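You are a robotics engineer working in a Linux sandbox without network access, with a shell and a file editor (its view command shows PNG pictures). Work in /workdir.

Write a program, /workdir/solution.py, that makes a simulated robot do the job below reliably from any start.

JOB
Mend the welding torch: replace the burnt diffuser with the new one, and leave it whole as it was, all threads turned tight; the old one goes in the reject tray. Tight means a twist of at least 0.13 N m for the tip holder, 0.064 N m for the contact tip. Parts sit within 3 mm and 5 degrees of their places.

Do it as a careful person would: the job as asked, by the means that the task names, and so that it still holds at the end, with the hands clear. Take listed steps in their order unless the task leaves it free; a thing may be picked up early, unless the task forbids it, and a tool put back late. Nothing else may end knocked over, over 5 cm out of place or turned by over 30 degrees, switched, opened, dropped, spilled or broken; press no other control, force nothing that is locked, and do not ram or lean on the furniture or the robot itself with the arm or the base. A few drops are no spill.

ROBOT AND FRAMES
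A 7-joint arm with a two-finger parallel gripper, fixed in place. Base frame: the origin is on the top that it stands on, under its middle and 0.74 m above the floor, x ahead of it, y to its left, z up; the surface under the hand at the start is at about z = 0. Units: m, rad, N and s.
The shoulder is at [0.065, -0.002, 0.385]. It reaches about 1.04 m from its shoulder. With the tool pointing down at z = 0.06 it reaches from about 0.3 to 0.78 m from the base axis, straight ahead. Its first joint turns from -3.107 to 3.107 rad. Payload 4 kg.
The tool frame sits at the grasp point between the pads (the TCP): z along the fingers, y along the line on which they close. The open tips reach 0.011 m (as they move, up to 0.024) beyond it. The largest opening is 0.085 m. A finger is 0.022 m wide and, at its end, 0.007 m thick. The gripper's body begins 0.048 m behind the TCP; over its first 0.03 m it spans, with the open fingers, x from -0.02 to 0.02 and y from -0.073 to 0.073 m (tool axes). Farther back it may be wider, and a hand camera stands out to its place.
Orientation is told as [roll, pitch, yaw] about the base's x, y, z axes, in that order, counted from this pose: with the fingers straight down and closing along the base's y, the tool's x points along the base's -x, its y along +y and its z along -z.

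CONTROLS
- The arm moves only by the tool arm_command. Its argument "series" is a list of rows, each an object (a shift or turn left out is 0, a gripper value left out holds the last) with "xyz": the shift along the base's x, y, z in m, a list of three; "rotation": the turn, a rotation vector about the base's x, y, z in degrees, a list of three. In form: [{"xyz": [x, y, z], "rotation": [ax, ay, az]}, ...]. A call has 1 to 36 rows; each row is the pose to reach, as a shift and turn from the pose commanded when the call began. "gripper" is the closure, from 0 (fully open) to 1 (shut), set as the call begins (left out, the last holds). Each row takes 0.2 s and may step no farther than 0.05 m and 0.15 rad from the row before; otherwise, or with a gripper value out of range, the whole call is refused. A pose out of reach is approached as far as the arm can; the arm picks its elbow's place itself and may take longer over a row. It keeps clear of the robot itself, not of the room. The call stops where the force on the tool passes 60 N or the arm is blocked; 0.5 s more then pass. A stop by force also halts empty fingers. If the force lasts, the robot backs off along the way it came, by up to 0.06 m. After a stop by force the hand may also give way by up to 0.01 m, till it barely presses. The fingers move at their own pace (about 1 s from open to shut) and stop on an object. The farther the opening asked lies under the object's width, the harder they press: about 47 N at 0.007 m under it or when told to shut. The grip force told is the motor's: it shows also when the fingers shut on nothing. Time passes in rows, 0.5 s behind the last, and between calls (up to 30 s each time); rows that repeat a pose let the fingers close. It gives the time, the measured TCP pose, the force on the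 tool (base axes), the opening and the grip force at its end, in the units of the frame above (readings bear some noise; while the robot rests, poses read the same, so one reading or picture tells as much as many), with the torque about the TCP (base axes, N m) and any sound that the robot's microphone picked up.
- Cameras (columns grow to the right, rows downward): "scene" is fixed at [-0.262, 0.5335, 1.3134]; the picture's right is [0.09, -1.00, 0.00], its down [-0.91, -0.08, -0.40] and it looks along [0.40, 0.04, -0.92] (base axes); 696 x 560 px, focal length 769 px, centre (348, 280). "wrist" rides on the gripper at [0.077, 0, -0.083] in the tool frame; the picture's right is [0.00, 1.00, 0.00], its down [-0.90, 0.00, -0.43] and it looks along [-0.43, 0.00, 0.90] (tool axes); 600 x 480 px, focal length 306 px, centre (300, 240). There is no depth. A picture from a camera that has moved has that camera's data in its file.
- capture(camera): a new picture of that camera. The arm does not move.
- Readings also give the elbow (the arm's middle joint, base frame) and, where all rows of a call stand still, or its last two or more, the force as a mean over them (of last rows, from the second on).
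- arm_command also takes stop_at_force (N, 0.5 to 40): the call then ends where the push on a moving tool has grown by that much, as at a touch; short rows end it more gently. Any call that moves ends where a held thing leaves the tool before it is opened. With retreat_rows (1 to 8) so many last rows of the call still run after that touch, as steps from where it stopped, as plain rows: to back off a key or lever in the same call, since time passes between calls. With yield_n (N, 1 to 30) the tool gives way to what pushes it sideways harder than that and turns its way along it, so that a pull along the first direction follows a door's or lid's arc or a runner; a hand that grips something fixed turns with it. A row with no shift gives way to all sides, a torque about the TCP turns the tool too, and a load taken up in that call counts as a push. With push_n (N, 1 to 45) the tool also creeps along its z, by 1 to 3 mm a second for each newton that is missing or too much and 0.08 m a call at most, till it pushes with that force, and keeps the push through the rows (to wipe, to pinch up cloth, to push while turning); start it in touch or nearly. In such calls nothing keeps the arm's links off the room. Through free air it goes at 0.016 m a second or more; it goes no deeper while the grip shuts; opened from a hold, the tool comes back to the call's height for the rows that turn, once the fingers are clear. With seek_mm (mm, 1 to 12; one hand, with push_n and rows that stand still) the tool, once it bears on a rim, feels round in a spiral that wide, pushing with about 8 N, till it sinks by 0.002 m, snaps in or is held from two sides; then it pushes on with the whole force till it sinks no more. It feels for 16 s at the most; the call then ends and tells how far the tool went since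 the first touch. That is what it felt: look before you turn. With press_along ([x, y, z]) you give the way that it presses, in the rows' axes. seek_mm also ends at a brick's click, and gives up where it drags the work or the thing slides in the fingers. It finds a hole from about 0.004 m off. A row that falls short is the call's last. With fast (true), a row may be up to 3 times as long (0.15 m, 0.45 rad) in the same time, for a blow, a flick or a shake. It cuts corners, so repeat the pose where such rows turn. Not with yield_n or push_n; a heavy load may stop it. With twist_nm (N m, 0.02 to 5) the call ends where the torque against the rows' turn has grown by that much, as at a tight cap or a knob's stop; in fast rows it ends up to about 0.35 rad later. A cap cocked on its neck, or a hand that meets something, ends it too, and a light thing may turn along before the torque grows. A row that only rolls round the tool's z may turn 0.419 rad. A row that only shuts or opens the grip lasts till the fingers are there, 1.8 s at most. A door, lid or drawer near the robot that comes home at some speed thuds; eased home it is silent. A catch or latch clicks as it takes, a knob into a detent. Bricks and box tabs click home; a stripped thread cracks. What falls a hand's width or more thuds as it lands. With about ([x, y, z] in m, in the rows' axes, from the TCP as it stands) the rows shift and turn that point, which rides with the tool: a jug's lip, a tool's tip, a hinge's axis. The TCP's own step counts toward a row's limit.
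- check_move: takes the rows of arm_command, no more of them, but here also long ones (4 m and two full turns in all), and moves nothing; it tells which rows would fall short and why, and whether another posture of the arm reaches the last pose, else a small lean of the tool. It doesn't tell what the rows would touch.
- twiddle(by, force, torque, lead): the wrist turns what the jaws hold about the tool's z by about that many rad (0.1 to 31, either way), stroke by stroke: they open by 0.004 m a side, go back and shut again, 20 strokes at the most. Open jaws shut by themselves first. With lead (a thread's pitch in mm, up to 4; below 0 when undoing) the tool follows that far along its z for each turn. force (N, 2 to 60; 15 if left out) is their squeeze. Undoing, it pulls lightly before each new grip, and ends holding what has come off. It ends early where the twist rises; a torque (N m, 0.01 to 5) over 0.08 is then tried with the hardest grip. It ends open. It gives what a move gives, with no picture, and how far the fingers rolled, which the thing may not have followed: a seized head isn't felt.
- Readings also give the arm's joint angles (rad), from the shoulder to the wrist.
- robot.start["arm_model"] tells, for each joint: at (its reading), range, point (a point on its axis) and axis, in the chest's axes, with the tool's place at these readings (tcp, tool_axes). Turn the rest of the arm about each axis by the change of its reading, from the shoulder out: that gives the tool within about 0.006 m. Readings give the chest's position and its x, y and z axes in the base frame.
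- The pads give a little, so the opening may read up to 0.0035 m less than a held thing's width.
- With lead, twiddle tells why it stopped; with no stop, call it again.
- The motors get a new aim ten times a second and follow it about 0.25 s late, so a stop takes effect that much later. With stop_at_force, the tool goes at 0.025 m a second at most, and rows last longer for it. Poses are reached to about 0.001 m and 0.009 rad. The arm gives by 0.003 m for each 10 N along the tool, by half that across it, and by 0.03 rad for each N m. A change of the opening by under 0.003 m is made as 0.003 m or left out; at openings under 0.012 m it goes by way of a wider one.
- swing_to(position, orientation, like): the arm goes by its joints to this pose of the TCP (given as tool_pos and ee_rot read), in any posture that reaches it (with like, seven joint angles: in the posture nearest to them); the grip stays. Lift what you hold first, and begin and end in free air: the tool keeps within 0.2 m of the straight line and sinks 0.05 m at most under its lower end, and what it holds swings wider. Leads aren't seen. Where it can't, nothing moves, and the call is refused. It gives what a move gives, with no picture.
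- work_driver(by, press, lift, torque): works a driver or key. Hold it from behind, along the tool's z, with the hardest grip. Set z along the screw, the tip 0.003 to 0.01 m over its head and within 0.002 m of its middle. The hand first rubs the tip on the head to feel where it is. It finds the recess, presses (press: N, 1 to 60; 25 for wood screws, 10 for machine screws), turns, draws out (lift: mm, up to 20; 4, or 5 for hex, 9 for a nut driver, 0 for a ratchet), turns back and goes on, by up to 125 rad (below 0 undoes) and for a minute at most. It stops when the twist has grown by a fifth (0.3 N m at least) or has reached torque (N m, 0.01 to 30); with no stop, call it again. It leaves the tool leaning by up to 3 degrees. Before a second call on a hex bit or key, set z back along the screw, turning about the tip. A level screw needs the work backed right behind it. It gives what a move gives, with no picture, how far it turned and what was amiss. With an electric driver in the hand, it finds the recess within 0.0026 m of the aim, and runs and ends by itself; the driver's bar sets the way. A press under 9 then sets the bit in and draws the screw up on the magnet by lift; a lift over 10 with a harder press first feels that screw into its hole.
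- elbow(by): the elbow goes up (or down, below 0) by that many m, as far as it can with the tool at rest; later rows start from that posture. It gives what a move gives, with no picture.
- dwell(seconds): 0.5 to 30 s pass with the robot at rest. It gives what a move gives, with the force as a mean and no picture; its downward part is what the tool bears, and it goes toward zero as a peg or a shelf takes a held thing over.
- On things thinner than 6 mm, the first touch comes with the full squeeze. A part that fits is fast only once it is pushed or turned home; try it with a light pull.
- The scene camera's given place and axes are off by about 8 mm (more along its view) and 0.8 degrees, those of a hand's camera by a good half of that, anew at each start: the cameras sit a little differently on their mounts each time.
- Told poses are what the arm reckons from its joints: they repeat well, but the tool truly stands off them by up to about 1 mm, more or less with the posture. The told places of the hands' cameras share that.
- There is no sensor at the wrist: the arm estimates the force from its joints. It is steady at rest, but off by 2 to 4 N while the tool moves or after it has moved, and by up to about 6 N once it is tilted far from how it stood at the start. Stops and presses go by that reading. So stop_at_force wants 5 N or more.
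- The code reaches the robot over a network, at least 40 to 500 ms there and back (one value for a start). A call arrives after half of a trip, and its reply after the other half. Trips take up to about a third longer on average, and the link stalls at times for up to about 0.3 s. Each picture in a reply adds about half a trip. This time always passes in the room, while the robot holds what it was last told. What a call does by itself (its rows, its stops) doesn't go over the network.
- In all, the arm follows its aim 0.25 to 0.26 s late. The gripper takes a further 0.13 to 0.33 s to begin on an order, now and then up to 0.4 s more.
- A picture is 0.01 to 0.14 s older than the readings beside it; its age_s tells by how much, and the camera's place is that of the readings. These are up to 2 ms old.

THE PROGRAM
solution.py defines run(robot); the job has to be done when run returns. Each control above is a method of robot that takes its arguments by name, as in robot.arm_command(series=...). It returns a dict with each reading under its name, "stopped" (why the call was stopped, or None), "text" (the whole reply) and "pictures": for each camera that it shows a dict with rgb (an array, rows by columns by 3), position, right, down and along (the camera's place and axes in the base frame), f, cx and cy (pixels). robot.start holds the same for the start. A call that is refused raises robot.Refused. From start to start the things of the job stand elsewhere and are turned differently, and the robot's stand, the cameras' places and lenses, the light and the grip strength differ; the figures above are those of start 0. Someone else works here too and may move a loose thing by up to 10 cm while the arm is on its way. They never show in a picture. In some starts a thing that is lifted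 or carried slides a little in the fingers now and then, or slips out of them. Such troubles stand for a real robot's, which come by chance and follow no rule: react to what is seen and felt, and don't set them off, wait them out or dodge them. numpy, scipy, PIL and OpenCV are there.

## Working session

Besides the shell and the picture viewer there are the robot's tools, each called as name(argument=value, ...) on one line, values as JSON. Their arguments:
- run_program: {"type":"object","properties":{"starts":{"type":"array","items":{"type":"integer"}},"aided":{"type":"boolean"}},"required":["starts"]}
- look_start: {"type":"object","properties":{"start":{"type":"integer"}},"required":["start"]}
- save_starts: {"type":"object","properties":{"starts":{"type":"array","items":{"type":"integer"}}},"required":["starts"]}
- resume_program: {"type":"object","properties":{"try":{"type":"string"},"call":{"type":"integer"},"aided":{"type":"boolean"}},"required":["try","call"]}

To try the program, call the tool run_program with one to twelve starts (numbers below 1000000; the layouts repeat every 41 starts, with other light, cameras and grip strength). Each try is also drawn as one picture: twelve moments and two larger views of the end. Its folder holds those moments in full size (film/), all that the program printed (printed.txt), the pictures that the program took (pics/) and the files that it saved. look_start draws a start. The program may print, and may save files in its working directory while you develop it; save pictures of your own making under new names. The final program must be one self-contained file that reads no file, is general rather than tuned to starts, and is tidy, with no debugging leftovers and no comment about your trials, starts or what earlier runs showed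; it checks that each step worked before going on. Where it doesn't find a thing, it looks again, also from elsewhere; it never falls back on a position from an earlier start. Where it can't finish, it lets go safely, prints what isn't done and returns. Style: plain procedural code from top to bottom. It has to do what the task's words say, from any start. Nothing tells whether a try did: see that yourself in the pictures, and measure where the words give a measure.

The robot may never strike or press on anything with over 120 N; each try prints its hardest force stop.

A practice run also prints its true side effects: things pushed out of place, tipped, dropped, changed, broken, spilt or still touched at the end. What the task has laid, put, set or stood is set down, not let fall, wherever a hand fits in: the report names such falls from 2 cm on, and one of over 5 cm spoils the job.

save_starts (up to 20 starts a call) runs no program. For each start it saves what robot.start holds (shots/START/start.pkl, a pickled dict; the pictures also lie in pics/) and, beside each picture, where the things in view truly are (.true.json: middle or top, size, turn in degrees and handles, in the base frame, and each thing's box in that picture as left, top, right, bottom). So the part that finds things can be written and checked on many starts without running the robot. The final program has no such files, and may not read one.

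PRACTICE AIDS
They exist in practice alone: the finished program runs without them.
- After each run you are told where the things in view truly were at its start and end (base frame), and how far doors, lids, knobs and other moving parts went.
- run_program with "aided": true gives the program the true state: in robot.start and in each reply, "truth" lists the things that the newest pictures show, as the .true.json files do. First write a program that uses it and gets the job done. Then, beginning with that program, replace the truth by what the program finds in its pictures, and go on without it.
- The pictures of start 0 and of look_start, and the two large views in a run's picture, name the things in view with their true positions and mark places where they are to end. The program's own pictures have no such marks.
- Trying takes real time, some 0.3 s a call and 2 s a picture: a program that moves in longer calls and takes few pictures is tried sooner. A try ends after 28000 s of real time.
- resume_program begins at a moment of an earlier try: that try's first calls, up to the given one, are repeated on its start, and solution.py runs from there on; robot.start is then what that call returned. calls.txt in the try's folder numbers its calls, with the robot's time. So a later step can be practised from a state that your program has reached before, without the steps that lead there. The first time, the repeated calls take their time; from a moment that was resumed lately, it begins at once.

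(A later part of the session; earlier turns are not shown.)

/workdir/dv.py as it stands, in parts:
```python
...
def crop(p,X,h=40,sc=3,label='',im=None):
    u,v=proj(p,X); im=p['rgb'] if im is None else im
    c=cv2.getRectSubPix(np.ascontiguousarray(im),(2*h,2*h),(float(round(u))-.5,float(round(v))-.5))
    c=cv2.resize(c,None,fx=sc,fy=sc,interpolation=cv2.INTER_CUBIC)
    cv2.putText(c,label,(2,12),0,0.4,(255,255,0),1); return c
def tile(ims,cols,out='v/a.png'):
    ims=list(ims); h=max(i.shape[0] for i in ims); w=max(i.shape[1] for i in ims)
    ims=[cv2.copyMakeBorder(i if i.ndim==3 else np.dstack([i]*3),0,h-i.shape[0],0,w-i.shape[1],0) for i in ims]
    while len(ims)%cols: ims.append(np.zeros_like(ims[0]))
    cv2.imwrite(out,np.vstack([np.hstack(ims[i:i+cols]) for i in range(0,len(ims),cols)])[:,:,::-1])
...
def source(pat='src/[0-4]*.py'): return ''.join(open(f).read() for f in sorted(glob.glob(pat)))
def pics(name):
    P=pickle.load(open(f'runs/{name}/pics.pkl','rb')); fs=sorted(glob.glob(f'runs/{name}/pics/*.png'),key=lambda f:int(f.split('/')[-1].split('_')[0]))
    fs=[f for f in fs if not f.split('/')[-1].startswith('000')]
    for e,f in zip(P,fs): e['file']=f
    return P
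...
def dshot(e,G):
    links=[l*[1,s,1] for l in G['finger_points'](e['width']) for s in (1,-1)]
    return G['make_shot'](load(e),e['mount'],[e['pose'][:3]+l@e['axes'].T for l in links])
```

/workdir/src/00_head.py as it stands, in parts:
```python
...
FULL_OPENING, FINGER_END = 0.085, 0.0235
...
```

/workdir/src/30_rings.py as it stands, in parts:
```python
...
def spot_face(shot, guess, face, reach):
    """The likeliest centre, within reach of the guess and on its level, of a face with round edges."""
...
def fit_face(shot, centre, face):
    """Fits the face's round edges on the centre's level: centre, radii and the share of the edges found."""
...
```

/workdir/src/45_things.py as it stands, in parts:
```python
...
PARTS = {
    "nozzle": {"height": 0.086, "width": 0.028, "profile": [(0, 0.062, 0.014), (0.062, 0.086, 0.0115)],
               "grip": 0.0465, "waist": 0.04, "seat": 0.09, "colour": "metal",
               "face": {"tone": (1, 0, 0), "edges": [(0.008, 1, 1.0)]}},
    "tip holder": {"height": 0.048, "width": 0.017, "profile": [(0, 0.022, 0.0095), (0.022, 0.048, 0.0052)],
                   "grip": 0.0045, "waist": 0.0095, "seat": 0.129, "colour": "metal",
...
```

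run_program(starts=[0,12,21,25,39,4,1,37,34,26,7,32], aided=true)

```text
start 0: the program ran to its end; ended at 885 s after 216 calls; force stops 0; side effects: none; picture: runs/017_start0/film.png
truly, at the start (base frame, m): new diffuser middle [0.245, 0.546, 0.019], turned 117.0 degrees; contact tip middle [0.28, 0.52, 0.161], turned -90.0 degrees; torch nozzle middle [0.28, 0.52, 0.133], turned -90.0 degrees; scrap top [0.27, 0.77, 0.004], turned -90.0 degrees
truly, at the end (base frame, m): contact tip middle [0.28, 0.52, 0.16], turned -107.0 degrees; torch nozzle middle [0.28, 0.52, 0.133], turned -92.0 degrees; burnt diffuser middle [0.265, 0.751, 0.013], turned -91.0 degrees; scrap top [0.27, 0.771, 0.004], turned -90.0 degrees; torch leaflet middle [0.507, 0.41, 0.133], turned -97.0 degrees; peg block middle [0.22, 0.35, 0.01], turned -90.0 degrees; tip block middle [0.32, 0.31, 0.007], turned -90.0 degrees; reject tray middle [0.27, 0.771, 0.015], turned -90.0 degrees
[177] Trying again: the nozzle sat askew in the fingers.
[216] Done.

start 12: the program ran to its end; ended at 2188 s after 896 calls; force stops 0; side effects: none; picture: runs/017_start12/film.png
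truly, at the start (base frame, m): new diffuser middle [0.531, 0.094, 0.019], turned 111.0 degrees; contact tip middle [0.52, 0.12, 0.161], turned -180.0 degrees; torch nozzle middle [0.52, 0.12, 0.133], turned 180.0 degrees; scrap top [0.77, 0.13, 0.004], turned 180.0 degrees
truly, at the end (base frame, m): insulating ring middle [0.52, 0.12, 0.108], turned 180.0 degrees; new diffuser middle [0.519, 0.12, 0.12], turned 59.0 degrees; tip holder middle [0.52, 0.12, 0.14], turned 148.0 degrees; contact tip middle [0.52, 0.12, 0.16], turned 148.0 degrees; torch nozzle middle [0.58, 0.24, 0.043], turned -170.0 degrees; burnt diffuser middle [0.751, 0.127, 0.013], turned 175.0 degrees; scrap top [0.771, 0.13, 0.004], turned 180.0 degrees; torch leaflet middle [0.469, -0.082, 0.133], turned 175.0 degrees; tip block middle [0.31, 0.08, 0.007], turned 180.0 degrees; peg block middle [0.35, 0.18, 0.01], turned 180.0 degrees
[113] Trying again: the new diffuser sat askew in the fingers.
[138] Trying again: the new diffuser did not go over the stud.
[160] Trying again: the new diffuser sat askew in the fingers.
[182] Trying again: the new diffuser sat askew in the fingers.
[247] Trying again: the tip holder is not on its seat.
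[347] Trying again: the arm did not get through (it fell short).
[442] Trying again: the arm did not get through (it fell short).
[536] Trying again: the arm did not get through (it fell short).
[631] Trying again: the arm did not get through (it fell short).
[719] Trying again: the arm did not get through (stopped in row 15: the arm was blocked (upper arm on something outside); the commanded pose is now the measured one).
[806] Trying again: the arm did not get through (stopped in row 15: the arm was blocked (upper arm on something outside); the commanded pose is now the measured one).
[894] Trying again: the arm did not get through (stopped in row 15: the arm was blocked (upper arm on something outside); the commanded pose is now the measured one).
[896] CRASH Unfinished('a step kept going wrong')

start 21: the program ran to its end; ended at 875 s after 211 calls; force stops 0; side effects: none; picture: runs/017_start21/film.png
truly, at the start (base frame, m): new diffuser middle [0.516, 0.115, 0.01], turned 2.0 degrees; contact tip middle [0.47, 0.17, 0.161], turned -180.0 degrees; torch nozzle middle [0.47, 0.17, 0.133], turned 180.0 degrees; scrap top [0.72, 0.18, 0.004], turned 180.0 degrees; peg block middle [0.3, 0.23, 0.01], turned 180.0 degrees; torch leaflet middle [0.571, -0.04, 0.133], turned 180.0 degrees; tip block middle [0.26, 0.13, 0.007], turned 180.0 degrees
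truly, at the end (base frame, m): contact tip middle [0.47, 0.17, 0.16], turned 155.0 degrees; torch nozzle middle [0.47, 0.17, 0.133], turned -173.0 degrees; burnt diffuser middle [0.7, 0.175, 0.013], turned 173.0 degrees; scrap top [0.722, 0.18, 0.004], turned -180.0 degrees; torch leaflet middle [0.571, -0.04, 0.133], turned 180.0 degrees; peg block middle [0.3, 0.23, 0.01], turned 180.0 degrees; tip block middle [0.26, 0.13, 0.007], turned 180.0 degrees; reject tray middle [0.722, 0.18, 0.015], turned -180.0 degrees
[211] Done.

start 25: the program ran to its end; ended at 847 s after 220 calls; force stops 0; side effects: none; picture: runs/017_start25/film.png
truly, at the start (base frame, m): new diffuser middle [0.011, 0.631, 0.009], turned -122.0 degrees; contact tip middle [0.18, 0.52, 0.161], turned -90.0 degrees; torch nozzle middle [0.18, 0.52, 0.133], turned -90.0 degrees; scrap top [0.17, 0.77, 0.004], turned -90.0 degrees; peg block middle [0.12, 0.35, 0.01], turned -90.0 degrees
truly, at the end (base frame, m): contact tip middle [0.18, 0.52, 0.16], turned -92.0 degrees; torch nozzle middle [0.18, 0.52, 0.133], turned -88.0 degrees; burnt diffuser middle [0.168, 0.751, 0.013], turned -84.0 degrees; scrap top [0.17, 0.771, 0.004], turned -90.0 degrees; torch leaflet middle [0.436, 0.407, 0.133], turned -90.0 degrees; peg block middle [0.12, 0.35, 0.01], turned -90.0 degrees; tip block middle [0.22, 0.31, 0.007], turned -90.0 degrees; reject tray middle [0.17, 0.771, 0.015], turned -90.0 degrees
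[93] Trying again: the new diffuser sat askew in the fingers.
[138] Trying again: the tip holder sat askew in the fingers.
[220] Done.

start 39: the program ran to its end; ended at 887 s after 220 calls; force stops 0; side effects: none; picture: runs/017_start39/film.png
truly, at the start (base frame, m): new diffuser middle [0.311, 0.335, 0.019], turned 135.0 degrees; contact tip middle [0.52, 0.22, 0.161], turned -180.0 degrees; torch nozzle middle [0.52, 0.22, 0.133], turned 180.0 degrees; scrap top [0.77, 0.23, 0.004], turned 180.0 degrees; peg block middle [0.358, 0.324, 0.01], turned 172.0 degrees
truly, at the end (base frame, m): contact tip middle [0.52, 0.22, 0.16], turned -82.0 degrees; torch nozzle middle [0.52, 0.22, 0.133], turned -170.0 degrees; burnt diffuser middle [0.752, 0.224, 0.013], turned 175.0 degrees; scrap top [0.772, 0.23, 0.004], turned -180.0 degrees; torch leaflet middle [0.508, -0.044, 0.133], turned 170.0 degrees; peg block middle [0.358, 0.324, 0.01], turned 172.0 degrees; tip block middle [0.31, 0.18, 0.007], turned 180.0 degrees; reject tray middle [0.772, 0.23, 0.015], turned -180.0 degrees
[118] Trying again: the tip holder sat askew in the fingers.
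[181] Trying again: the nozzle slipped out of the fingers.
[220] Done.

start 4: the program ran to its end; ended at 758 s after 175 calls; force stops 0; side effects: none; picture: runs/017_start4/film.png
truly, at the start (base frame, m): new diffuser middle [0.625, 0.104, 0.009], turned -105.0 degrees; contact tip middle [0.52, 0.22, 0.161], turned -180.0 degrees; torch nozzle middle [0.52, 0.22, 0.133], turned 180.0 degrees; scrap top [0.77, 0.23, 0.004], turned 180.0 degrees; torch leaflet middle [0.441, -0.058, 0.133], turned -169.0 degrees
truly, at the end (base frame, m): contact tip middle [0.52, 0.22, 0.16], turned 157.0 degrees; torch nozzle middle [0.52, 0.22, 0.133], turned -179.0 degrees; burnt diffuser middle [0.751, 0.224, 0.013], turned 174.0 degrees; scrap top [0.771, 0.23, 0.004], turned -180.0 degrees; peg block middle [0.35, 0.28, 0.01], turned 180.0 degrees; torch leaflet middle [0.441, -0.058, 0.133], turned -169.0 degrees; tip block middle [0.31, 0.18, 0.007], turned 180.0 degrees; reject tray middle [0.771, 0.23, 0.015], turned -180.0 degrees
[175] Done.

start 1: the program ran to its end; ended at 752 s after 175 calls; force stops 0; side effects: none; picture: runs/017_start1/film.png
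truly, at the start (base frame, m): new diffuser middle [0.445, 0.254, 0.009], turned -137.0 degrees; contact tip middle [0.37, 0.17, 0.161], turned -180.0 degrees; torch nozzle middle [0.37, 0.17, 0.133], turned 180.0 degrees; scrap top [0.62, 0.18, 0.004], turned 180.0 degrees; torch leaflet middle [0.35, -0.096, 0.133], turned 165.0 degrees; peg block middle [0.2, 0.23, 0.01], turned 180.0 degrees; reject tray middle [0.62, 0.18, 0.015], turned 180.0 degrees; tip block middle [0.16, 0.13, 0.007], turned 180.0 degrees
truly, at the end (base frame, m): contact tip middle [0.37, 0.17, 0.16], turned 160.0 degrees; torch nozzle middle [0.37, 0.17, 0.133], turned -173.0 degrees; burnt diffuser middle [0.602, 0.173, 0.013], turned -176.0 degrees; scrap top [0.621, 0.18, 0.004], turned 180.0 degrees; torch leaflet middle [0.35, -0.096, 0.133], turned 165.0 degrees; peg block middle [0.2, 0.23, 0.01], turned 180.0 degrees; tip block middle [0.16, 0.13, 0.007], turned 180.0 degrees; reject tray middle [0.621, 0.18, 0.015], turned 180.0 degrees
[175] Done.

start 37: the program ran to its end; ended at 1030 s after 254 calls; force stops 0; side effects: none; picture: runs/017_start37/film.png
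truly, at the start (base frame, m): new diffuser middle [0.298, 0.194, 0.009], turned 140.0 degrees; contact tip middle [0.52, 0.07, 0.161], turned -180.0 degrees; torch nozzle middle [0.52, 0.07, 0.133], turned 180.0 degrees; scrap top [0.77, 0.08, 0.004], turned 180.0 degrees; peg block middle [0.35, 0.13, 0.01], turned 180.0 degrees
truly, at the end (base frame, m): new diffuser middle [0.52, 0.07, 0.12], turned 110.0 degrees; tip holder middle [0.52, 0.07, 0.14], turned -159.0 degrees; contact tip middle [0.52, 0.07, 0.16], turned -159.0 degrees; torch nozzle middle [0.46, 0.19, 0.043], turned -163.0 degrees; burnt diffuser middle [0.75, 0.078, 0.013], turned 177.0 degrees; scrap top [0.771, 0.08, 0.004], turned 180.0 degrees; drive gear middle [-0.495, 0.07, 0.012], turned 180.0 degrees
[142] Trying again: the tip holder is not on its seat.
[222] Trying again: the arm did not get through (it fell short).
[227] Trying again: the arm did not get through (it fell short).
[232] Trying again: the arm did not get through (it fell short).
[237] Trying again: the arm did not get through (it fell short).
[242] Trying again: the arm did not get through (it fell short).
[247] Trying again: the arm did not get through (it fell short).
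[252] Trying again: the arm did not get through (it fell short).
[254] CRASH Unfinished('a step kept going wrong')

start 34: the program ran to its end; ended at 1026 s after 264 calls; force stops 0; side effects: none; picture: runs/017_start34/film.png
truly, at the start (base frame, m): new diffuser middle [0.452, -0.237, 0.019], turned -79.0 degrees; contact tip middle [0.417, -0.247, 0.161], turned 135.0 degrees; torch nozzle middle [0.417, -0.247, 0.133], turned 135.0 degrees; scrap top [0.601, -0.417, 0.004], turned 135.0 degrees
truly, at the end (base frame, m): contact tip middle [0.417, -0.247, 0.16], turned 98.0 degrees; torch nozzle middle [0.417, -0.247, 0.133], turned 132.0 degrees; burnt diffuser middle [0.585, -0.405, 0.013], turned 131.0 degrees; scrap top [0.603, -0.418, 0.004], turned 135.0 degrees; peg block middle [0.339, -0.085, 0.01], turned 135.0 degrees; torch leaflet middle [0.19, -0.421, 0.133], turned 133.0 degrees; tip block middle [0.24, -0.127, 0.007], turned 135.0 degrees; reject tray middle [0.603, -0.418, 0.015], turned 135.0 degrees
[116] Trying again: the new diffuser did not go over the stud.
[138] Trying again: the new diffuser sat askew in the fingers.
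[183] Trying again: the tip holder sat askew in the fingers.
[264] Done.

start 26: the program ran to its end; ended at 800 s after 176 calls; force stops 0; side effects: none; picture: runs/017_start26/film.png
truly, at the start (base frame, m): new diffuser middle [0.428, 0.151, 0.009], turned 4.0 degrees; contact tip middle [0.52, 0.22, 0.161], turned -180.0 degrees; torch nozzle middle [0.52, 0.22, 0.133], turned 180.0 degrees; scrap top [0.77, 0.23, 0.004], turned 180.0 degrees; torch leaflet middle [0.603, -0.04, 0.133], turned 176.0 degrees; peg block middle [0.35, 0.28, 0.01], turned 180.0 degrees; tip block middle [0.31, 0.18, 0.007], turned 180.0 degrees; reject tray middle [0.77, 0.23, 0.015], turned 180.0 degrees
truly, at the end (base frame, m): contact tip middle [0.52, 0.22, 0.16], turned 157.0 degrees; torch nozzle middle [0.52, 0.22, 0.133], turned -178.0 degrees; burnt diffuser middle [0.752, 0.224, 0.013], turned 175.0 degrees; scrap top [0.771, 0.23, 0.004], turned 180.0 degrees; torch leaflet middle [0.603, -0.04, 0.133], turned 176.0 degrees; peg block middle [0.35, 0.28, 0.01], turned 180.0 degrees; tip block middle [0.31, 0.18, 0.007], turned 180.0 degrees; reject tray middle [0.771, 0.23, 0.015], turned 180.0 degrees
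[176] Done.

start 7: the program ran to its end; ended at 782 s after 176 calls; force stops 0; side effects: none; picture: runs/017_start7/film.png
truly, at the start (base frame, m): new diffuser middle [0.439, 0.15, 0.009], turned -63.0 degrees; contact tip middle [0.52, 0.17, 0.161], turned -180.0 degrees; torch nozzle middle [0.52, 0.17, 0.133], turned 180.0 degrees; scrap top [0.77, 0.18, 0.004], turned 180.0 degrees
truly, at the end (base frame, m): contact tip middle [0.52, 0.17, 0.16], turned 150.0 degrees; torch nozzle middle [0.52, 0.17, 0.133], turned -176.0 degrees; burnt diffuser middle [0.75, 0.175, 0.013], turned 174.0 degrees; scrap top [0.772, 0.181, 0.004], turned 180.0 degrees; torch leaflet middle [0.523, -0.094, 0.133], turned 176.0 degrees; peg block middle [0.35, 0.23, 0.01], turned 180.0 degrees; tip block middle [0.31, 0.13, 0.007], turned 180.0 degrees; reject tray middle [0.772, 0.181, 0.015], turned 180.0 degrees
[176] Done.

start 32: the program ran to its end; ended at 1122 s after 349 calls; force stops 0; side effects: none; picture: runs/017_start32/film.png
truly, at the start (base frame, m): new diffuser middle [0.668, 0.283, 0.009], turned 139.0 degrees; contact tip middle [0.52, 0.12, 0.161], turned -180.0 degrees; torch nozzle middle [0.52, 0.12, 0.133], turned 180.0 degrees; scrap top [0.77, 0.13, 0.004], turned 180.0 degrees; torch leaflet middle [0.432, -0.105, 0.133], turned 177.0 degrees; peg block middle [0.35, 0.18, 0.01], turned 180.0 degrees
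truly, at the end (base frame, m): insulating ring middle [0.52, 0.121, 0.108], turned 180.0 degrees; new diffuser middle [0.52, 0.12, 0.12], turned 128.0 degrees; tip holder middle [0.52, 0.12, 0.14], turned 147.0 degrees; contact tip middle [0.52, 0.12, 0.16], turned 147.0 degrees; torch nozzle middle [0.46, 0.24, 0.043], turned -164.0 degrees; burnt diffuser middle [0.75, 0.126, 0.013], turned 176.0 degrees; scrap top [0.771, 0.131, 0.004], turned -180.0 degrees; peg block middle [0.35, 0.18, 0.01], turned 180.0 degrees; tip block middle [0.31, 0.08, 0.007], turned 180.0 degrees; reject tray middle [0.771, 0.131, 0.015], turned -180.0 degrees; torch leaflet middle [0.432, -0.105, 0.133], turned 177.0 degrees
[94] Trying again: the new diffuser sat askew in the fingers.
[116] Trying again: the new diffuser sat askew in the fingers.
[138] Trying again: the new diffuser sat askew in the fingers.
[203] Trying again: the tip holder is not on its seat.
[349] CRASH Unfinished('the tip holder was not found')
```

```bash
cd /workdir && grep -h -E "rise|offset|touch|nip" runs/017_*/trace.txt | grep '#' | awk '{$1=""; print}' | tr '\n' ';' | fold -w 220; echo; sed -n '/^13[0-9] /,/^150 /p' runs/017_start37/trace.txt | cut -c1-230 | head -40
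```

```text
 offset [-0.0001 -0.0002 0. ]; touch -0.0002; rise [-0.0003 0.0001 -0.0007]; offset [0.0001 0.0012 0. ]; touch 0.0086; rise [ 0.0003 -0.0001 -0.0007]; nip [0.01, -0.05, 0.16]; offset [0.0003 0.0013 0. ]; offset [-0.0001 
0.0007 0. ]; touch 0.0019; rise [ 0. -0. 0.0003]; offset [ 0.0002 -0.0005 0. ]; touch -0.0003; rise [ 0. -0.0001 -0.0004]; offset [ 0.0002 -0.0004 0. ]; touch 0.0079; rise [ 0.0001 -0.0003 -0.0007]; nip [0.26, 0.05, 0.14
]; offset [ 0.0005 -0.0003 0. ]; touch 0.0018; rise [ 0.0001 -0.0001 0.0002]; offset None; offset [-0.0005 0.0002 0. ]; touch 0.0168; offset [-0.0027 -0.0004 0. ]; offset None; offset [-0.0001 0.0002 0. ]; touch 0.0003; 
rise [-0.0001 0.0004 0.0001]; offset [-0.0001 0.0001 0. ]; touch 0.0073; offset [-0.0007 -0. 0. ]; touch -0.0005; rise [-0.0002 0.0005 0.0003]; offset [0.0005 0.0006 0. ]; touch 0.0077; rise [ 0. -0. -0.0013]; nip [0.16,
 0.01, 0.08]; offset [-0. 0.0005 0. ]; touch 0.0012; rise [-0. 0.0001 0.0004]; offset None; offset [-0. -0. 0.]; touch -0.0002; rise [ 0.0003 -0.0001 -0.0009]; offset [-0.0004 -0.0012 0. ]; offset [ 0.0001 -0.0004 0. ]; 
touch 0.007; rise [-0.0001 0. -0.0002]; nip [-0.33, -0.23, 0.24]; offset [0.0003 0.0002 0. ]; touch 0.0017; rise [ 0.0001 -0. 0.0002]; offset [0.0007 0. 0. ]; touch -0.0001; rise [ 0. -0. 0.0002]; offset [ 0.0005 -0.0001
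 0. ]; touch 0.0075; rise [-0. 0.0001 -0.0008]; nip [0.24, -0.1, 0.28]; offset [0.0006 0.0003 0. ]; touch 0.0015; rise [-0. 0.0001 -0.0003]; offset None; offset None; offset None; offset [0.0008 0.0004 0. ]; touch 0.0002
; rise [-0. 0.0001 0.0003]; offset [0.0006 0.0003 0. ]; touch 0.0075; offset [-0.0001 -0.0003 0. ]; touch 0.0177; offset None; offset [ 0.0003 -0.0004 0. ]; touch -0.0001; rise [-0.0001 -0.0002 -0.001 ]; offset [ 0.0015 
-0.0015 0. ]; offset [ 0.0001 -0.0006 0. ]; touch 0.0077; rise [-0.0001 -0.0001 -0.0008]; nip [-0.21, -0.12, 0.28]; offset [-0.0001 -0.0005 0. ]; touch 0.0013; rise [-0.0001 -0.0001 0.0002]; offset [0.0001 0.0004 0. ]; t
ouch 0.0002; rise [-0.0001 0.0003 -0.0007]; offset [0.0006 0.0003 0. ]; touch 0.0074; offset [-0.0003 0.0006 0. ]; touch 0.0003; rise [-0. 0.0001 -0.0006]; offset [-0.0015 0.0004 0. ]; offset [-0.0009 0.0005 0. ]; touch 
0.0075; rise [-0. 0. -0.0009]; nip [-0.12, -0.04, 0.24]; offset [-0.0009 0.0002 0. ]; touch 0.0013; rise [-0. 0.0001 -0.0002]; offset [ 0.0001 -0. 0. ]; touch 0.0; rise [-0. 0. 0.0003]; offset [-0.0003 0.0005 0. ]; touch
 0.0072; rise [ 0.0001 -0.0001 -0.0009]; nip [0.09, -0.07, 0.04]; offset [-0.0007 0.0001 0. ]; touch 0.0012; rise [ 0.0001 -0.0001 0.0001]; offset [-0.0002 0.0004 0. ]; touch -0.0003; rise [ 0.0001 -0.0002 0.0003]; offse
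t [0.0001 0.0003 0. ]; touch 0.0077; rise [ 0. -0. -0.0014]; nip [0.0, 0.04, 0.19]; offset [-0.0004 0. 0. ]; touch 0.0011; rise [-0. 0. 0.];
130 fit_holder/twiddle t674 p[0.5197,0.0701,0.1608] r[0.0,0.0,0.14] w0.026 g0 F[0.0,-1.0,2.0] rolled 6.283 | tip holder [0.52,0.07,0.144] y-142 t0 | contact tip [0.52,0.07,0.164] y-142 t0
131 fit_holder/twiddle t675 p[0.5197,0.0706,0.1608] r[-0.0,-0.0,0.14] w0.026 g0 F[0.0,-2.0,2.0]
132 fit_holder/twiddle t707 p[0.5206,0.0701,0.1594] r[0.0,-0.0,0.15] w0.026 g0 F[0.0,-2.0,1.0] rolled 6.283 | tip holder [0.52,0.07,0.142] y-141 t0 | contact tip [0.52,0.07,0.163] y-141 t0
133 fit_holder/twiddle t708 p[0.5199,0.0709,0.1594] r[-0.0,0.0,0.15] w0.026 g0 F[0.0,-1.0,1.0]
134 fit_holder/twiddle t741 p[0.5202,0.0699,0.158] r[0.0,0.0,0.15] w0.026 g0 F[-1.0,-0.0,0.0] rolled 6.283 | tip holder [0.52,0.07,0.141] y-142 t0 | contact tip [0.52,0.07,0.162] y-142 t0
135 fit_holder/twiddle t742 p[0.5202,0.07,0.1589] r[-0.0,0.0,0.15] w0.026 g0 F[-0.0,-0.0,0.0]
136 fit_holder/twiddle t774 p[0.5201,0.0699,0.1579] r[0.0,0.0,0.16] w0.026 g0 F[-0.0,-2.0,1.0] rolled 6.283 | insulating ring [0.52,0.07,0.108] y180 t0 | tip holder [0.52,0.07,0.14] y-141 t0 | contact tip [0.52,0.07,0.161] y-141 t
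137 fit_holder/twiddle t776 p[0.5203,0.0703,0.1563] r[-0.0,0.0,0.15] w0.026 g0 F[0.0,-2.0,2.0]
138 fit_holder/twiddle t798 p[0.52,0.0701,0.1567] r[0.0,0.0,3.0] w0.026 g0 F[1.0,-1.0,1.0] rolled 0.192 STOP the twist at the wrist rose to the torque asked for | tip holder [0.52,0.07,0.14] y-159 t0 | contact tip [0.52,0.07,0.16]
139 fit_holder/twiddle t799 p[0.52,0.0701,0.1567] r[0.0,0.0,3.0] w0.026 g0 F[1.0,-1.0,1.0]
140 fit_holder/leave_seated t801 p[0.5202,0.0709,0.2173] r[-0.0,-0.0,3.0] w0.026 g0 F[0.0,-0.0,-0.0]
141 fit_holder/leave_seated/rise_on_torch/travel t803 p[0.5201,0.0701,0.222] r[-0.0,0.0,-3.0] w0.026 g0 F[0.0,-0.0,1.0]
142 fit_holder/leave_seated/rise_on_torch/look
   # PRINT Trying again: the tip holder is not on its seat.
143 back_off/set_fingers t804 p[0.5201,0.0702,0.2219] r[-0.0,0.0,-3.0] w0.0451 g0 F[0.0,-0.0,1.0]
144 back_off t806 p[0.5199,0.0703,0.2922] r[0.0,0.0,-3.0] w0.0451 g0 F[0.0,-2.0,1.0]
145 fit_holder/slip_over/pick_up/lift/find/examine/look_round/travel t810 p[0.4198,-0.0092,0.1246] r[0.0,0.0,1.72] w0.0451 g0 F[0.0,-1.0,1.0]
146 fit_holder/slip_over/pick_up/lift/find/examine/look_round/look
147 fit_holder/slip_over/pick_up/lift/find/examine/look_round/travel t814 p[0.4196,-0.0087,0.125] r[0.0,-0.0,3.12] w0.0451 g0 F[0.0,-2.0,1.0]
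148 fit_holder/slip_over/pick_up/lift/find/examine/look_round/look
149 fit_holder/slip_over/pick_up/lift/find/examine/look_round/travel t819 p[0.4191,-0.0099,0.1252] r[-0.0,0.0,-1.77] w0.0451 g0 F[-0.0,-2.0,0.0]
150 fit_holder/slip_over/pick_up/lift/find/examine/look_round/look
```

```bash
cd /workdir && cat > t15.py <<'E'
from dv import *
import sys
exec(source('src/*.py'))
ims=[]
for r in sorted(glob.glob('runs/017_*')):
    r=r.split('/')[1]
    for e in pics(r):
        if e['where'][-2:]==['rise_on_torch','look'] and 'fit_holder' in e['where']:
            sh=dshot(e,globals()); T=np.array([*e['things']['torch'][:2],0.177])
            f=PARTS['tip holder']['face']
            c,sc=spot_face(sh,T+[0,0,0.004],f,0.01); c,rad,share=fit_face(sh,c,f)
            ims.append(crop(e['pic'],T,30,4,f"{r[4:]} {sc:.2f} {share:.2f} {rad[0]*1e3:.1f}"))
tile(ims,6)
E
python t15.py
```

```text
(no output)
```

View /workdir/v/a.png

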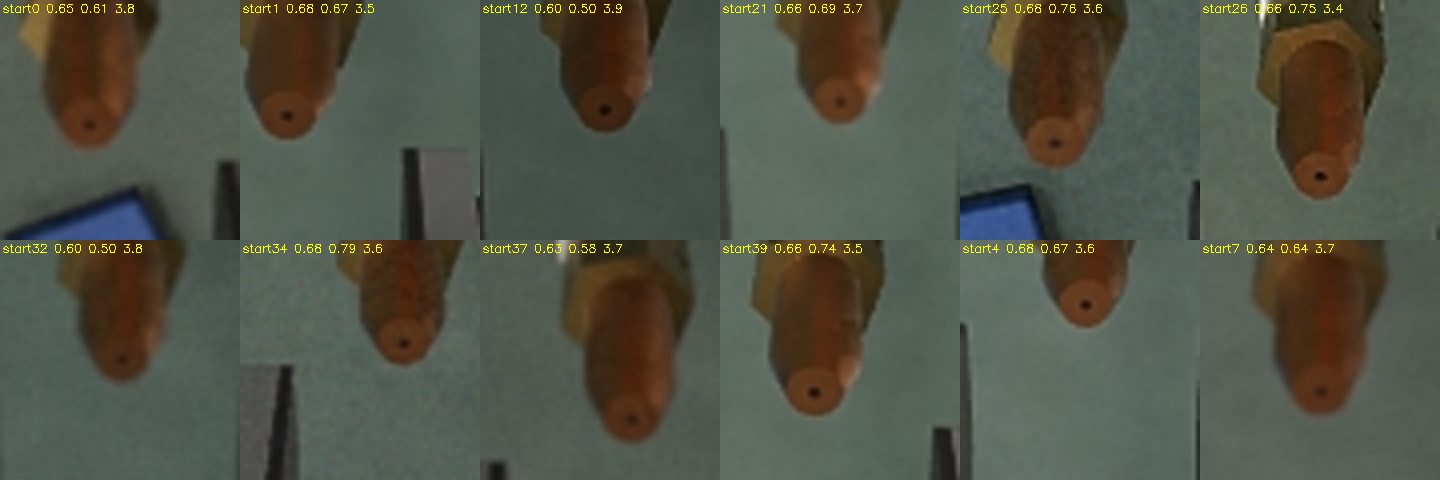

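```bash
cd /workdir && for s in 12 32 34 25 39 0; do echo == $s; grep -n -E "slip_over/offset_in_hand|# offset|# touch|PRINT|pick_up/lift t.*HAND|slip_over/travel" runs/017_start$s/trace.txt | sed -E 's/^[0-9]+://; s/ r\[[^]]*\]//; s/ g[0-9]+ F\[[^]]*\]//; s/\|.*HAND/HAND/; s/ \|.*//; s/fit_([a-z]+)\/slip_over/\1/' | grep -v offset_in_hand | cut -c1-130 | head -34; done
```

```text
== 12
92 diffuser/pick_up/lift t407 p[0.5173,0.051,0.0943] w0.0198 HAND[5,-1,26]t0
111 diffuser/pick_up/lift t447 p[0.4647,0.4046,0.0906] w0.0198 HAND[-1,0,19]t0
112 diffuser/travel t451 p[0.5206,0.1207,0.1842] w0.0198 HAND[-2,0,19]t0
   # offset None
   # PRINT Trying again: the new diffuser sat askew in the fingers.
133 diffuser/pick_up/lift t491 p[0.3012,0.2811,0.0911] w0.0198 HAND[-2,0,18]t0
134 diffuser/travel t495 p[0.5203,0.1201,0.1839] w0.0198 HAND[-1,0,19]t0
   # offset [-0.0005  0.0002  0.    ]
   # touch 0.0168
   # PRINT Trying again: the new diffuser did not go over the stud.
158 diffuser/pick_up/lift t540 p[0.3014,0.2806,0.0913] w0.0198 HAND[-2,1,18]t0
159 diffuser/travel t544 p[0.5214,0.1204,0.184] w0.0194 HAND[-1,0,16]t0
   # offset [-0.0027 -0.0004  0.    ]
   # PRINT Trying again: the new diffuser sat askew in the fingers.
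180 diffuser/pick_up/lift t584 p[0.3004,0.2807,0.0916] w0.0194 HAND[-2,1,19]t0
181 diffuser/travel t588 p[0.5208,0.1204,0.1837] w0.0194 HAND[-2,0,19]t0
   # offset None
   # PRINT Trying again: the new diffuser sat askew in the fingers.
202 diffuser/pick_up/lift t627 p[0.3013,0.2804,0.0914] w0.0194 HAND[-2,0,19]t1
203 diffuser/travel t631 p[0.5206,0.1205,0.1836] w0.0194 HAND[-2,0,20]t0
   # offset [-0.0001  0.0002  0.    ]
   # touch 0.0003
225 holder/pick_up/lift t669 p[0.4414,0.2614,0.0908] w0.0167 HAND[-1,0,17]t0
226 holder/travel t672 p[0.521,0.1205,0.2023] w0.0167 HAND[0,0,17]t0
   # offset [-0.0001  0.0001  0.    ]
   # touch 0.0073
   # PRINT Trying again: the tip holder is not on its seat.
   # PRINT Trying again: the arm did not get through (it fell short).
   # PRINT Trying again: the arm did not get through (it fell short).
   # PRINT Trying again: the arm did not get through (it fell short).
   # PRINT Trying again: the arm did not get through (it fell short).
   # PRINT Trying again: the arm did not get through (stopped in row 15: the arm was blocked (upper arm on something outside); the
   # PRINT Trying again: the arm did not get through (stopped in row 15: the arm was blocked (upper arm on something outside); the
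   # PRINT Trying again: the arm did not get through (stopped in row 15: the arm was blocked (upper arm on something outside); the
== 32
92 diffuser/pick_up/lift t416 p[0.6688,0.284,0.0911] w0.0199 HAND[-1,0,19]t1
93 diffuser/travel t419 p[0.5207,0.1212,0.1835] w0.0199 HAND[-1,0,19]t0
   # offset None
   # PRINT Trying again: the new diffuser sat askew in the fingers.
114 diffuser/pick_up/lift t461 p[0.582,0.2415,0.0912] w0.0199 HAND[-1,0,19]t1
115 diffuser/travel t464 p[0.5206,0.1205,0.184] w0.0199 HAND[-2,0,19]t1
   # offset None
   # PRINT Trying again: the new diffuser sat askew in the fingers.
136 diffuser/pick_up/lift t506 p[0.581,0.2398,0.0909] w0.0199 HAND[-1,0,19]t0
137 diffuser/travel t509 p[0.5203,0.1205,0.1838] w0.0199 HAND[-1,0,19]t0
   # offset None
   # PRINT Trying again: the new diffuser sat askew in the fingers.
158 diffuser/pick_up/lift t551 p[0.5815,0.2404,0.0914] w0.0199 HAND[-1,0,19]t0
159 diffuser/travel t554 p[0.5208,0.1202,0.1837] w0.0199 HAND[-1,0,20]t0
   # offset [0.0008 0.0004 0.    ]
   # touch 0.0002
181 holder/pick_up/lift t595 p[0.3412,0.3002,0.091] w0.0168 HAND[0,0,17]t0
182 holder/travel t599 p[0.5206,0.121,0.2021] w0.0168 HAND[-1,0,17]t1
   # offset [0.0006 0.0003 0.    ]
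   # touch 0.0075
   # PRINT Trying again: the tip holder is not on its seat.
== 34
92 diffuser/pick_up/lift t446 p[0.46,-0.2099,0.0977] w0.0201 HAND[0,0,21]t1
111 diffuser/pick_up/lift t492 p[0.5581,-0.1876,0.0909] w0.0201 HAND[-1,1,19]t1
112 diffuser/travel t495 p[0.4172,-0.2475,0.1841] w0.0201 HAND[0,0,19]t0
   # offset [-0.0001 -0.0003  0.    ]
   # touch 0.0177
   # PRINT Trying again: the new diffuser did not go over the stud.
136 diffuser/pick_up/lift t548 p[0.3576,-0.3673,0.0909] w0.0201 HAND[-1,0,19]t0
137 diffuser/travel t551 p[0.4169,-0.2479,0.1843] w0.0201 HAND[0,0,18]t1
   # offset None
   # PRINT Trying again: the new diffuser sat askew in the fingers.
158 diffuser/pick_up/lift t598 p[0.5575,-0.2283,0.0909] w0.0201 HAND[0,0,19]t1
159 diffuser/travel t602 p[0.4173,-0.2473,0.184] w0.0201 HAND[0,0,19]t0
   # offset [ 0.0003 -0.0004  0.    ]
   # touch -0.0001
181 holder/pick_up/lift t650 p[0.457,-0.1085,0.0908] w0.0168 HAND[1,0,18]t0
182 holder/travel t653 p[0.4169,-0.2475,0.2022] w0.0168 HAND[1,0,18]t0
   # offset [ 0.0015 -0.0015  0.    ]
   # PRINT Trying again: the tip holder sat askew in the fingers.
203 holder/pick_up/lift t701 p[0.4779,-0.1288,0.0909] w0.0168 HAND[0,0,17]t0
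204 holder/travel t704 p[0.4169,-0.2477,0.2018] w0.0168 HAND[0,0,17]t0
   # offset [ 0.0001 -0.0006  0.    ]
   # touch 0.0077
246 nozzle/pick_up/lift t991 p[0.2772,-0.2486,0.133] w0.0273 HAND[0,0,27]t0
247 nozzle/travel t995 p[0.4177,-0.2478,0.265] w0.0273 HAND[0,0,27]t0
   # offset [-0.0001 -0.0005  0.    ]
   # touch 0.0013
   # PRINT Done.
== 25
91 diffuser/pick_up/lift t408 p[0.0119,0.6317,0.091] w0.02 HAND[-1,0,19]t0
92 diffuser/travel t411 p[0.1805,0.5211,0.185] w0.02 HAND[-1,0,19]t0
   # offset None
   # PRINT Trying again: the new diffuser sat askew in the fingers.
113 diffuser/pick_up/lift t452 p[-0.02,0.5606,0.0906] w0.0196 HAND[-1,0,19]t0
114 diffuser/travel t455 p[0.1807,0.5212,0.1842] w0.0196 HAND[0,0,19]t0
   # offset [-0. -0.  0.]
   # touch -0.0002
136 holder/pick_up/lift t496 p[0.0592,0.462,0.0912] w0.0168 HAND[-1,0,16]t0
137 holder/travel t498 p[0.1799,0.5204,0.2019] w0.0168 HAND[0,0,16]t0
   # offset [-0.0004 -0.0012  0.    ]
   # PRINT Trying again: the tip holder sat askew in the fingers.
158 holder/pick_up/lift t539 p[0.0608,0.4601,0.0911] w0.0168 HAND[0,0,17]t0
159 holder/travel t542 p[0.1805,0.5209,0.2023] w0.0168 HAND[0,0,16]t0
   # offset [ 0.0001 -0.0004  0.    ]
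   # touch 0.007
201 nozzle/pick_up/lift t817 p[0.2393,0.4006,0.133] w0.0272 HAND[-1,0,27]t0
202 nozzle/travel t820 p[0.1796,0.5211,0.2644] w0.0272 HAND[-1,1,27]t1
   # offset [0.0003 0.0002 0.    ]
   # touch 0.0017
   # PRINT Done.
== 39
94 diffuser/pick_up/lift t460 p[0.3106,0.3364,0.1011] w0.0196 HAND[-1,0,19]t0
95 diffuser/travel t463 p[0.5198,0.2206,0.1836] w0.0196 HAND[-1,0,19]t0
   # offset [-0.0003  0.0006  0.    ]
   # touch 0.0003
116 holder/pick_up/lift t499 p[0.5003,0.3605,0.0911] w0.0168 HAND[-1,0,17]t1
117 holder/travel t502 p[0.5199,0.2202,0.202] w0.0168 HAND[-1,0,17]t0
   # offset [-0.0015  0.0004  0.    ]
   # PRINT Trying again: the tip holder sat askew in the fingers.
138 holder/pick_up/lift t542 p[0.4992,0.3617,0.091] w0.0168 HAND[-1,0,17]t1
139 holder/travel t545 p[0.5196,0.2202,0.202] w0.0168 HAND[-1,0,17]t0
   # offset [-0.0009  0.0005  0.    ]
   # touch 0.0075
181 nozzle/pick_up/lift t819 p[0.5997,0.1219,0.1222] w0.0208 STOP stopped in row 6: the held thing left the tool; the commanded po
   # PRINT Trying again: the nozzle slipped out of the fingers.
202 nozzle/pick_up/lift t858 p[0.5964,0.1235,0.1333] w0.0276 HAND[0,-1,27]t0
203 nozzle/travel t862 p[0.5196,0.221,0.2654] w0.0272 HAND[-1,0,26]t0
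   # offset [-0.0009  0.0002  0.    ]
   # touch 0.0013
   # PRINT Done.
== 0
91 diffuser/pick_up/lift t424 p[0.2275,0.5424,0.0997] w0.0191 HAND[2,0,19]t1
110 diffuser/pick_up/lift t467 p[0.0584,0.5613,0.0915] w0.0191 HAND[0,0,19]t1
111 diffuser/travel t470 p[0.2788,0.52,0.1842] w0.0191 HAND[0,0,19]t0
   # offset [-0.0001 -0.0002  0.    ]
   # touch -0.0002
132 holder/pick_up/lift t515 p[0.1391,0.4604,0.0916] w0.0169 HAND[0,0,18]t1
133 holder/travel t518 p[0.2784,0.5201,0.2021] w0.0169 HAND[0,1,18]t0
   # offset [0.0001 0.0012 0.    ]
   # touch 0.0086
175 nozzle/pick_up/lift t803 p[0.3383,0.4007,0.1332] w0.0277 HAND[1,0,27]t0
176 nozzle/travel t806 p[0.2791,0.5199,0.2647] w0.0277 HAND[1,0,28]t0
   # offset [0.0003 0.0013 0.    ]
   # PRINT Trying again: the nozzle sat askew in the fingers.
197 nozzle/pick_up/lift t851 p[0.3382,0.4009,0.1331] w0.0277 HAND[0,0,27]t0
198 nozzle/travel t854 p[0.2796,0.5204,0.2651] w0.0277 HAND[1,0,28]t0
   # offset [-0.0001  0.0007  0.    ]
   # touch 0.0019
   # PRINT Done.
```

```bash
cd /workdir && cat > t16.py <<'E'
from dv import *
import sys
exec(source('src/*.py'))
ims=[]
for r in sorted(glob.glob(f'runs/{sys.argv[1]}_*')):
    r=r.split('/')[1]
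    for e in pics(r):
        if e['where'][-2:]==['offset_in_hand','look'] and e['held']['name']==sys.argv[2]:
            name=sys.argv[2]; part=PARTS[name]
            sh=dshot(e,globals()); T=e['pose'][:3]+e['axes'][:,2]*(FINGER_END+part['grip']-part['height'])
            f=part['face']
            c,sc=spot_face(sh,T,f,0.008); c,rad,share=fit_face(sh,c,f)
            im=e['pic']['rgb'].copy()
            ims.append(crop(e['pic'],T,int(sys.argv[3]),200/2/int(sys.argv[3]),f"{r[9:]}:{e['n']} {sc:.2f} {share:.2f} {np.round(rad*1e3,1)}",im))
tile(ims,7)
E
python t16.py 017 "new diffuser" 60
```

```text
(no output)
```

View /workdir/v/a.png

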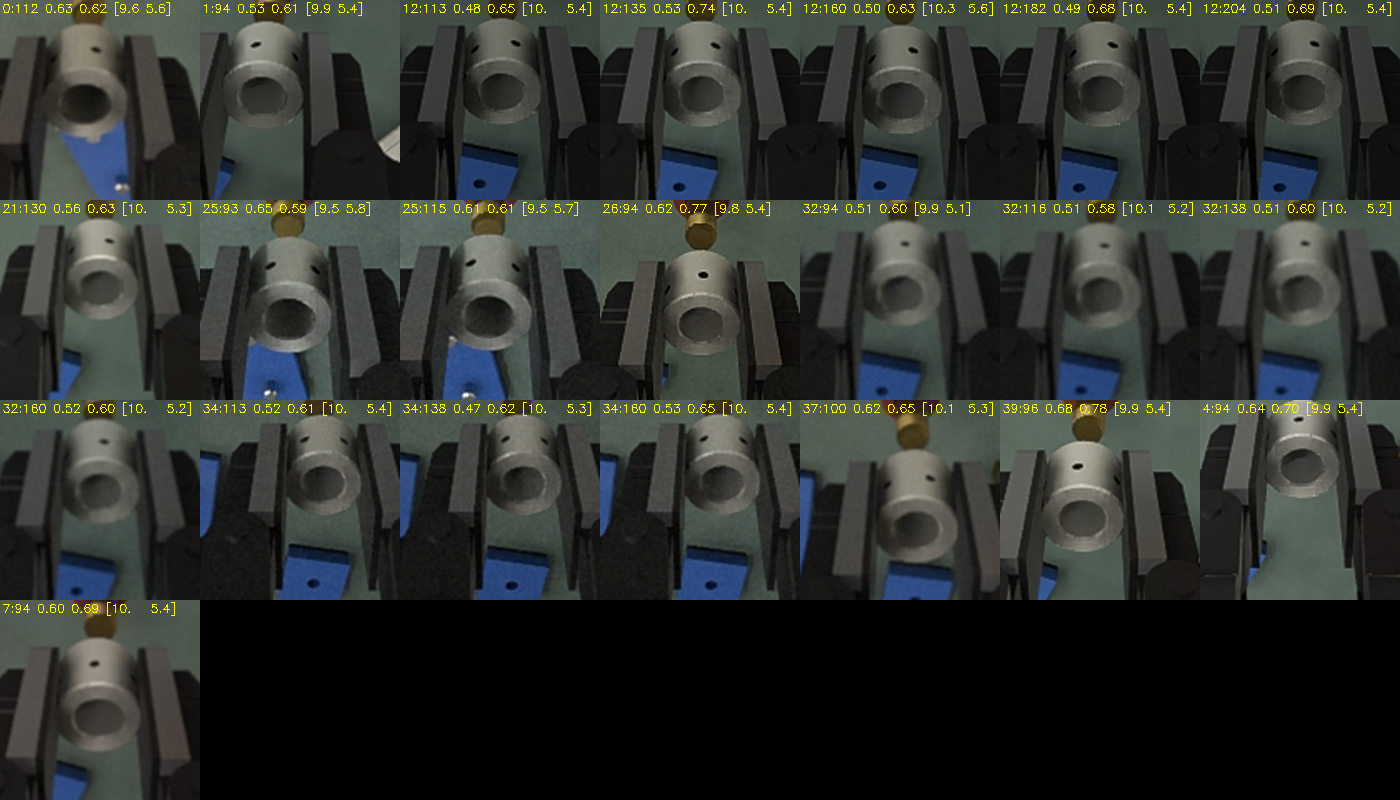

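```bash
cd /workdir && for s in 12 37; do echo == $s; grep -B3 -E "PRINT.*did not get" runs/017_start$s/trace.txt | sed -E 's/ g[0-9]+ F/ F/; s/ \|.*//; s/fit_holder\/slip_over\/pick_up\/lift\///' | cut -c1-200 | awk 'NR<=10 || (NR>20 && NR<26)'; done; sed -n '/^20[3-9] /,/^347 /p' runs/017_start32/trace.txt | grep -E "#" | cut -c1-150 | head -40; cat runs/017_start12/calls.txt | sed -n '345,349p' | cut -c1-300
```

```text
== 12
   # lying? tip holder [ 0.2814 -0.2707  0.    ] 0.0 0.0
346 find/examine/look_round/travel t1090 p[0.0566,0.2798,0.1392] r[0.0,-0.0,-0.23] w0.0452 F[1.0,-0.0,0.0]
347 find/examine/look_round/travel t1093 p[-0.0316,0.2646,0.1422] r[0.0,-0.0,0.07] w0.0452 F[1.0,-0.0,0.0]
   # PRINT Trying again: the arm did not get through (it fell short).
--
   # lying? tip holder [ 0.2694 -0.2667  0.    ] 0.0 0.0
441 find/examine/look_round/travel t1285 p[0.0907,0.2774,0.1727] r[0.01,0.0,3.1] w0.0452 F[1.0,-1.0,1.0]
442 find/examine/look_round/travel t1287 p[-0.0546,0.2552,0.1532] r[-0.0,0.0,-2.66] w0.0452 F[0.0,1.0,0.0]
   # PRINT Trying again: the arm did not get through (it fell short).
--
718 find/examine/look_round/look
   # lying? tip holder [ 0.5818  0.2482 -2.0562] 0.482 0.0
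719 find/examine/look_round/travel t1845 p[0.4444,0.0135,0.2171] r[-0.0,0.0,1.72] w0.0452 F[1.0,-1.0,1.0] STOP stopped in row 15: the arm was blocked (upper arm on something outside); the commanded po
   # PRINT Trying again: the arm did not get through (stopped in row 15: the arm was blocked (upper arm on something outside); the commanded pose is now the measured one).
--
== 37
220 find/examine/look_round/travel t989 p[-0.2036,0.0937,0.15] r[-0.0,-0.0,-0.76] w0.0451 F[0.0,-1.0,2.0]
221 find/examine/look_round/travel t994 p[-0.1986,0.106,0.1501] r[-0.0,0.0,2.65] w0.0451 F[-1.0,-2.0,1.0]
222 find/examine/look_round/travel t997 p[-0.1676,0.1632,0.1543] r[0.0,-0.0,2.71] w0.0451 F[-0.0,-1.0,2.0]
   # PRINT Trying again: the arm did not get through (it fell short).
--
225 find/look_round/travel t1001 p[-0.1675,0.162,0.2238] r[0.0,0.0,2.71] w0.0451 F[-0.0,-2.0,1.0]
226 find/look_round/travel t1002 p[-0.1675,0.162,0.2238] r[0.0,0.0,2.71] w0.0451 F[-0.0,-2.0,1.0]
227 find/look_round/travel t1003 p[-0.1675,0.162,0.2238] r[0.0,0.0,2.71] w0.0451 F[-0.0,-2.0,1.0]
   # PRINT Trying again: the arm did not get through (it fell short).
--
240 find/look_round/travel t1016 p[-0.1672,0.162,0.2936] r[-0.0,-0.0,2.71] w0.0451 F[0.0,-2.0,0.0]
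241 find/look_round/travel t1017 p[-0.1672,0.162,0.2935] r[-0.0,-0.0,2.71] w0.0451 F[0.0,-2.0,0.0]
242 find/look_round/travel t1018 p[-0.1672,0.162,0.2936] r[-0.0,-0.0,2.71] w0.0451 F[0.0,-2.0,0.0]
   # PRINT Trying again: the arm did not get through (it fell short).
--
   # PRINT Trying again: the tip holder is not on its seat.
   # lying? tip holder [0.3412 0.3007 0.    ] 0.0 0.0
   # spots [[0.4732 0.2247 0.    ]
   # lying? tip holder [0.4677 0.2414 2.9055] 0.495 0.0
   # lying? tip holder [ 0.465   0.2466 -1.8489] 0.4844 0.0
   # lying? tip holder [ 0.464   0.2431 -2.5436] 0.4585 0.0
   # spots [[0.4572 0.2207 0.    ]
   # lying? tip holder [0.4682 0.2411 2.8498] 0.4567 0.005
   # lying? tip holder [ 0.7462  0.1735 -1.5539] 0.54 0.01
   # lying? tip holder [ 0.4646  0.2466 -1.8505] 0.4943 0.0
   # spots [[0.4732 0.2247 0.    ]
   # lying? tip holder [0.4678 0.2418 2.9117] 0.4904 0.0
   # lying? tip holder [ 0.4642  0.2476 -1.7796] 0.4834 0.005
   # lying? tip holder [ 0.4637  0.2434 -2.5937] 0.5377 0.01
   # spots [[ 0.5132  0.2447  0.    ]
   # lying? tip holder [ 0.4682  0.2393 -2.6004] 0.4579 0.0
   # lying? tip holder [0.4677 0.2357 2.9494] 0.4779 0.005
   # lying? tip holder [-0.1988  0.0327  0.    ] 0.0 0.0
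   # spots [[0.4452 0.2527 0.    ]
   # lying? tip holder [ 0.464   0.2478 -1.765 ] 0.4765 0.0
   # lying? tip holder [ 0.7481  0.1753 -1.5219] 0.5424 0.005
   # lying? tip holder [ 0.8297  0.09   -2.8221] 0.5201 0.01
   # spots [[0.4772 0.2287 0.    ]
   # lying? tip holder [0.4679 0.242  2.9395] 0.4931 0.0
345 1083.9 s capture
346 1089.8 s arm_command
347 1092.9 s arm_command
348 1093.7 s arm_command
349 1095.4 s arm_command
```

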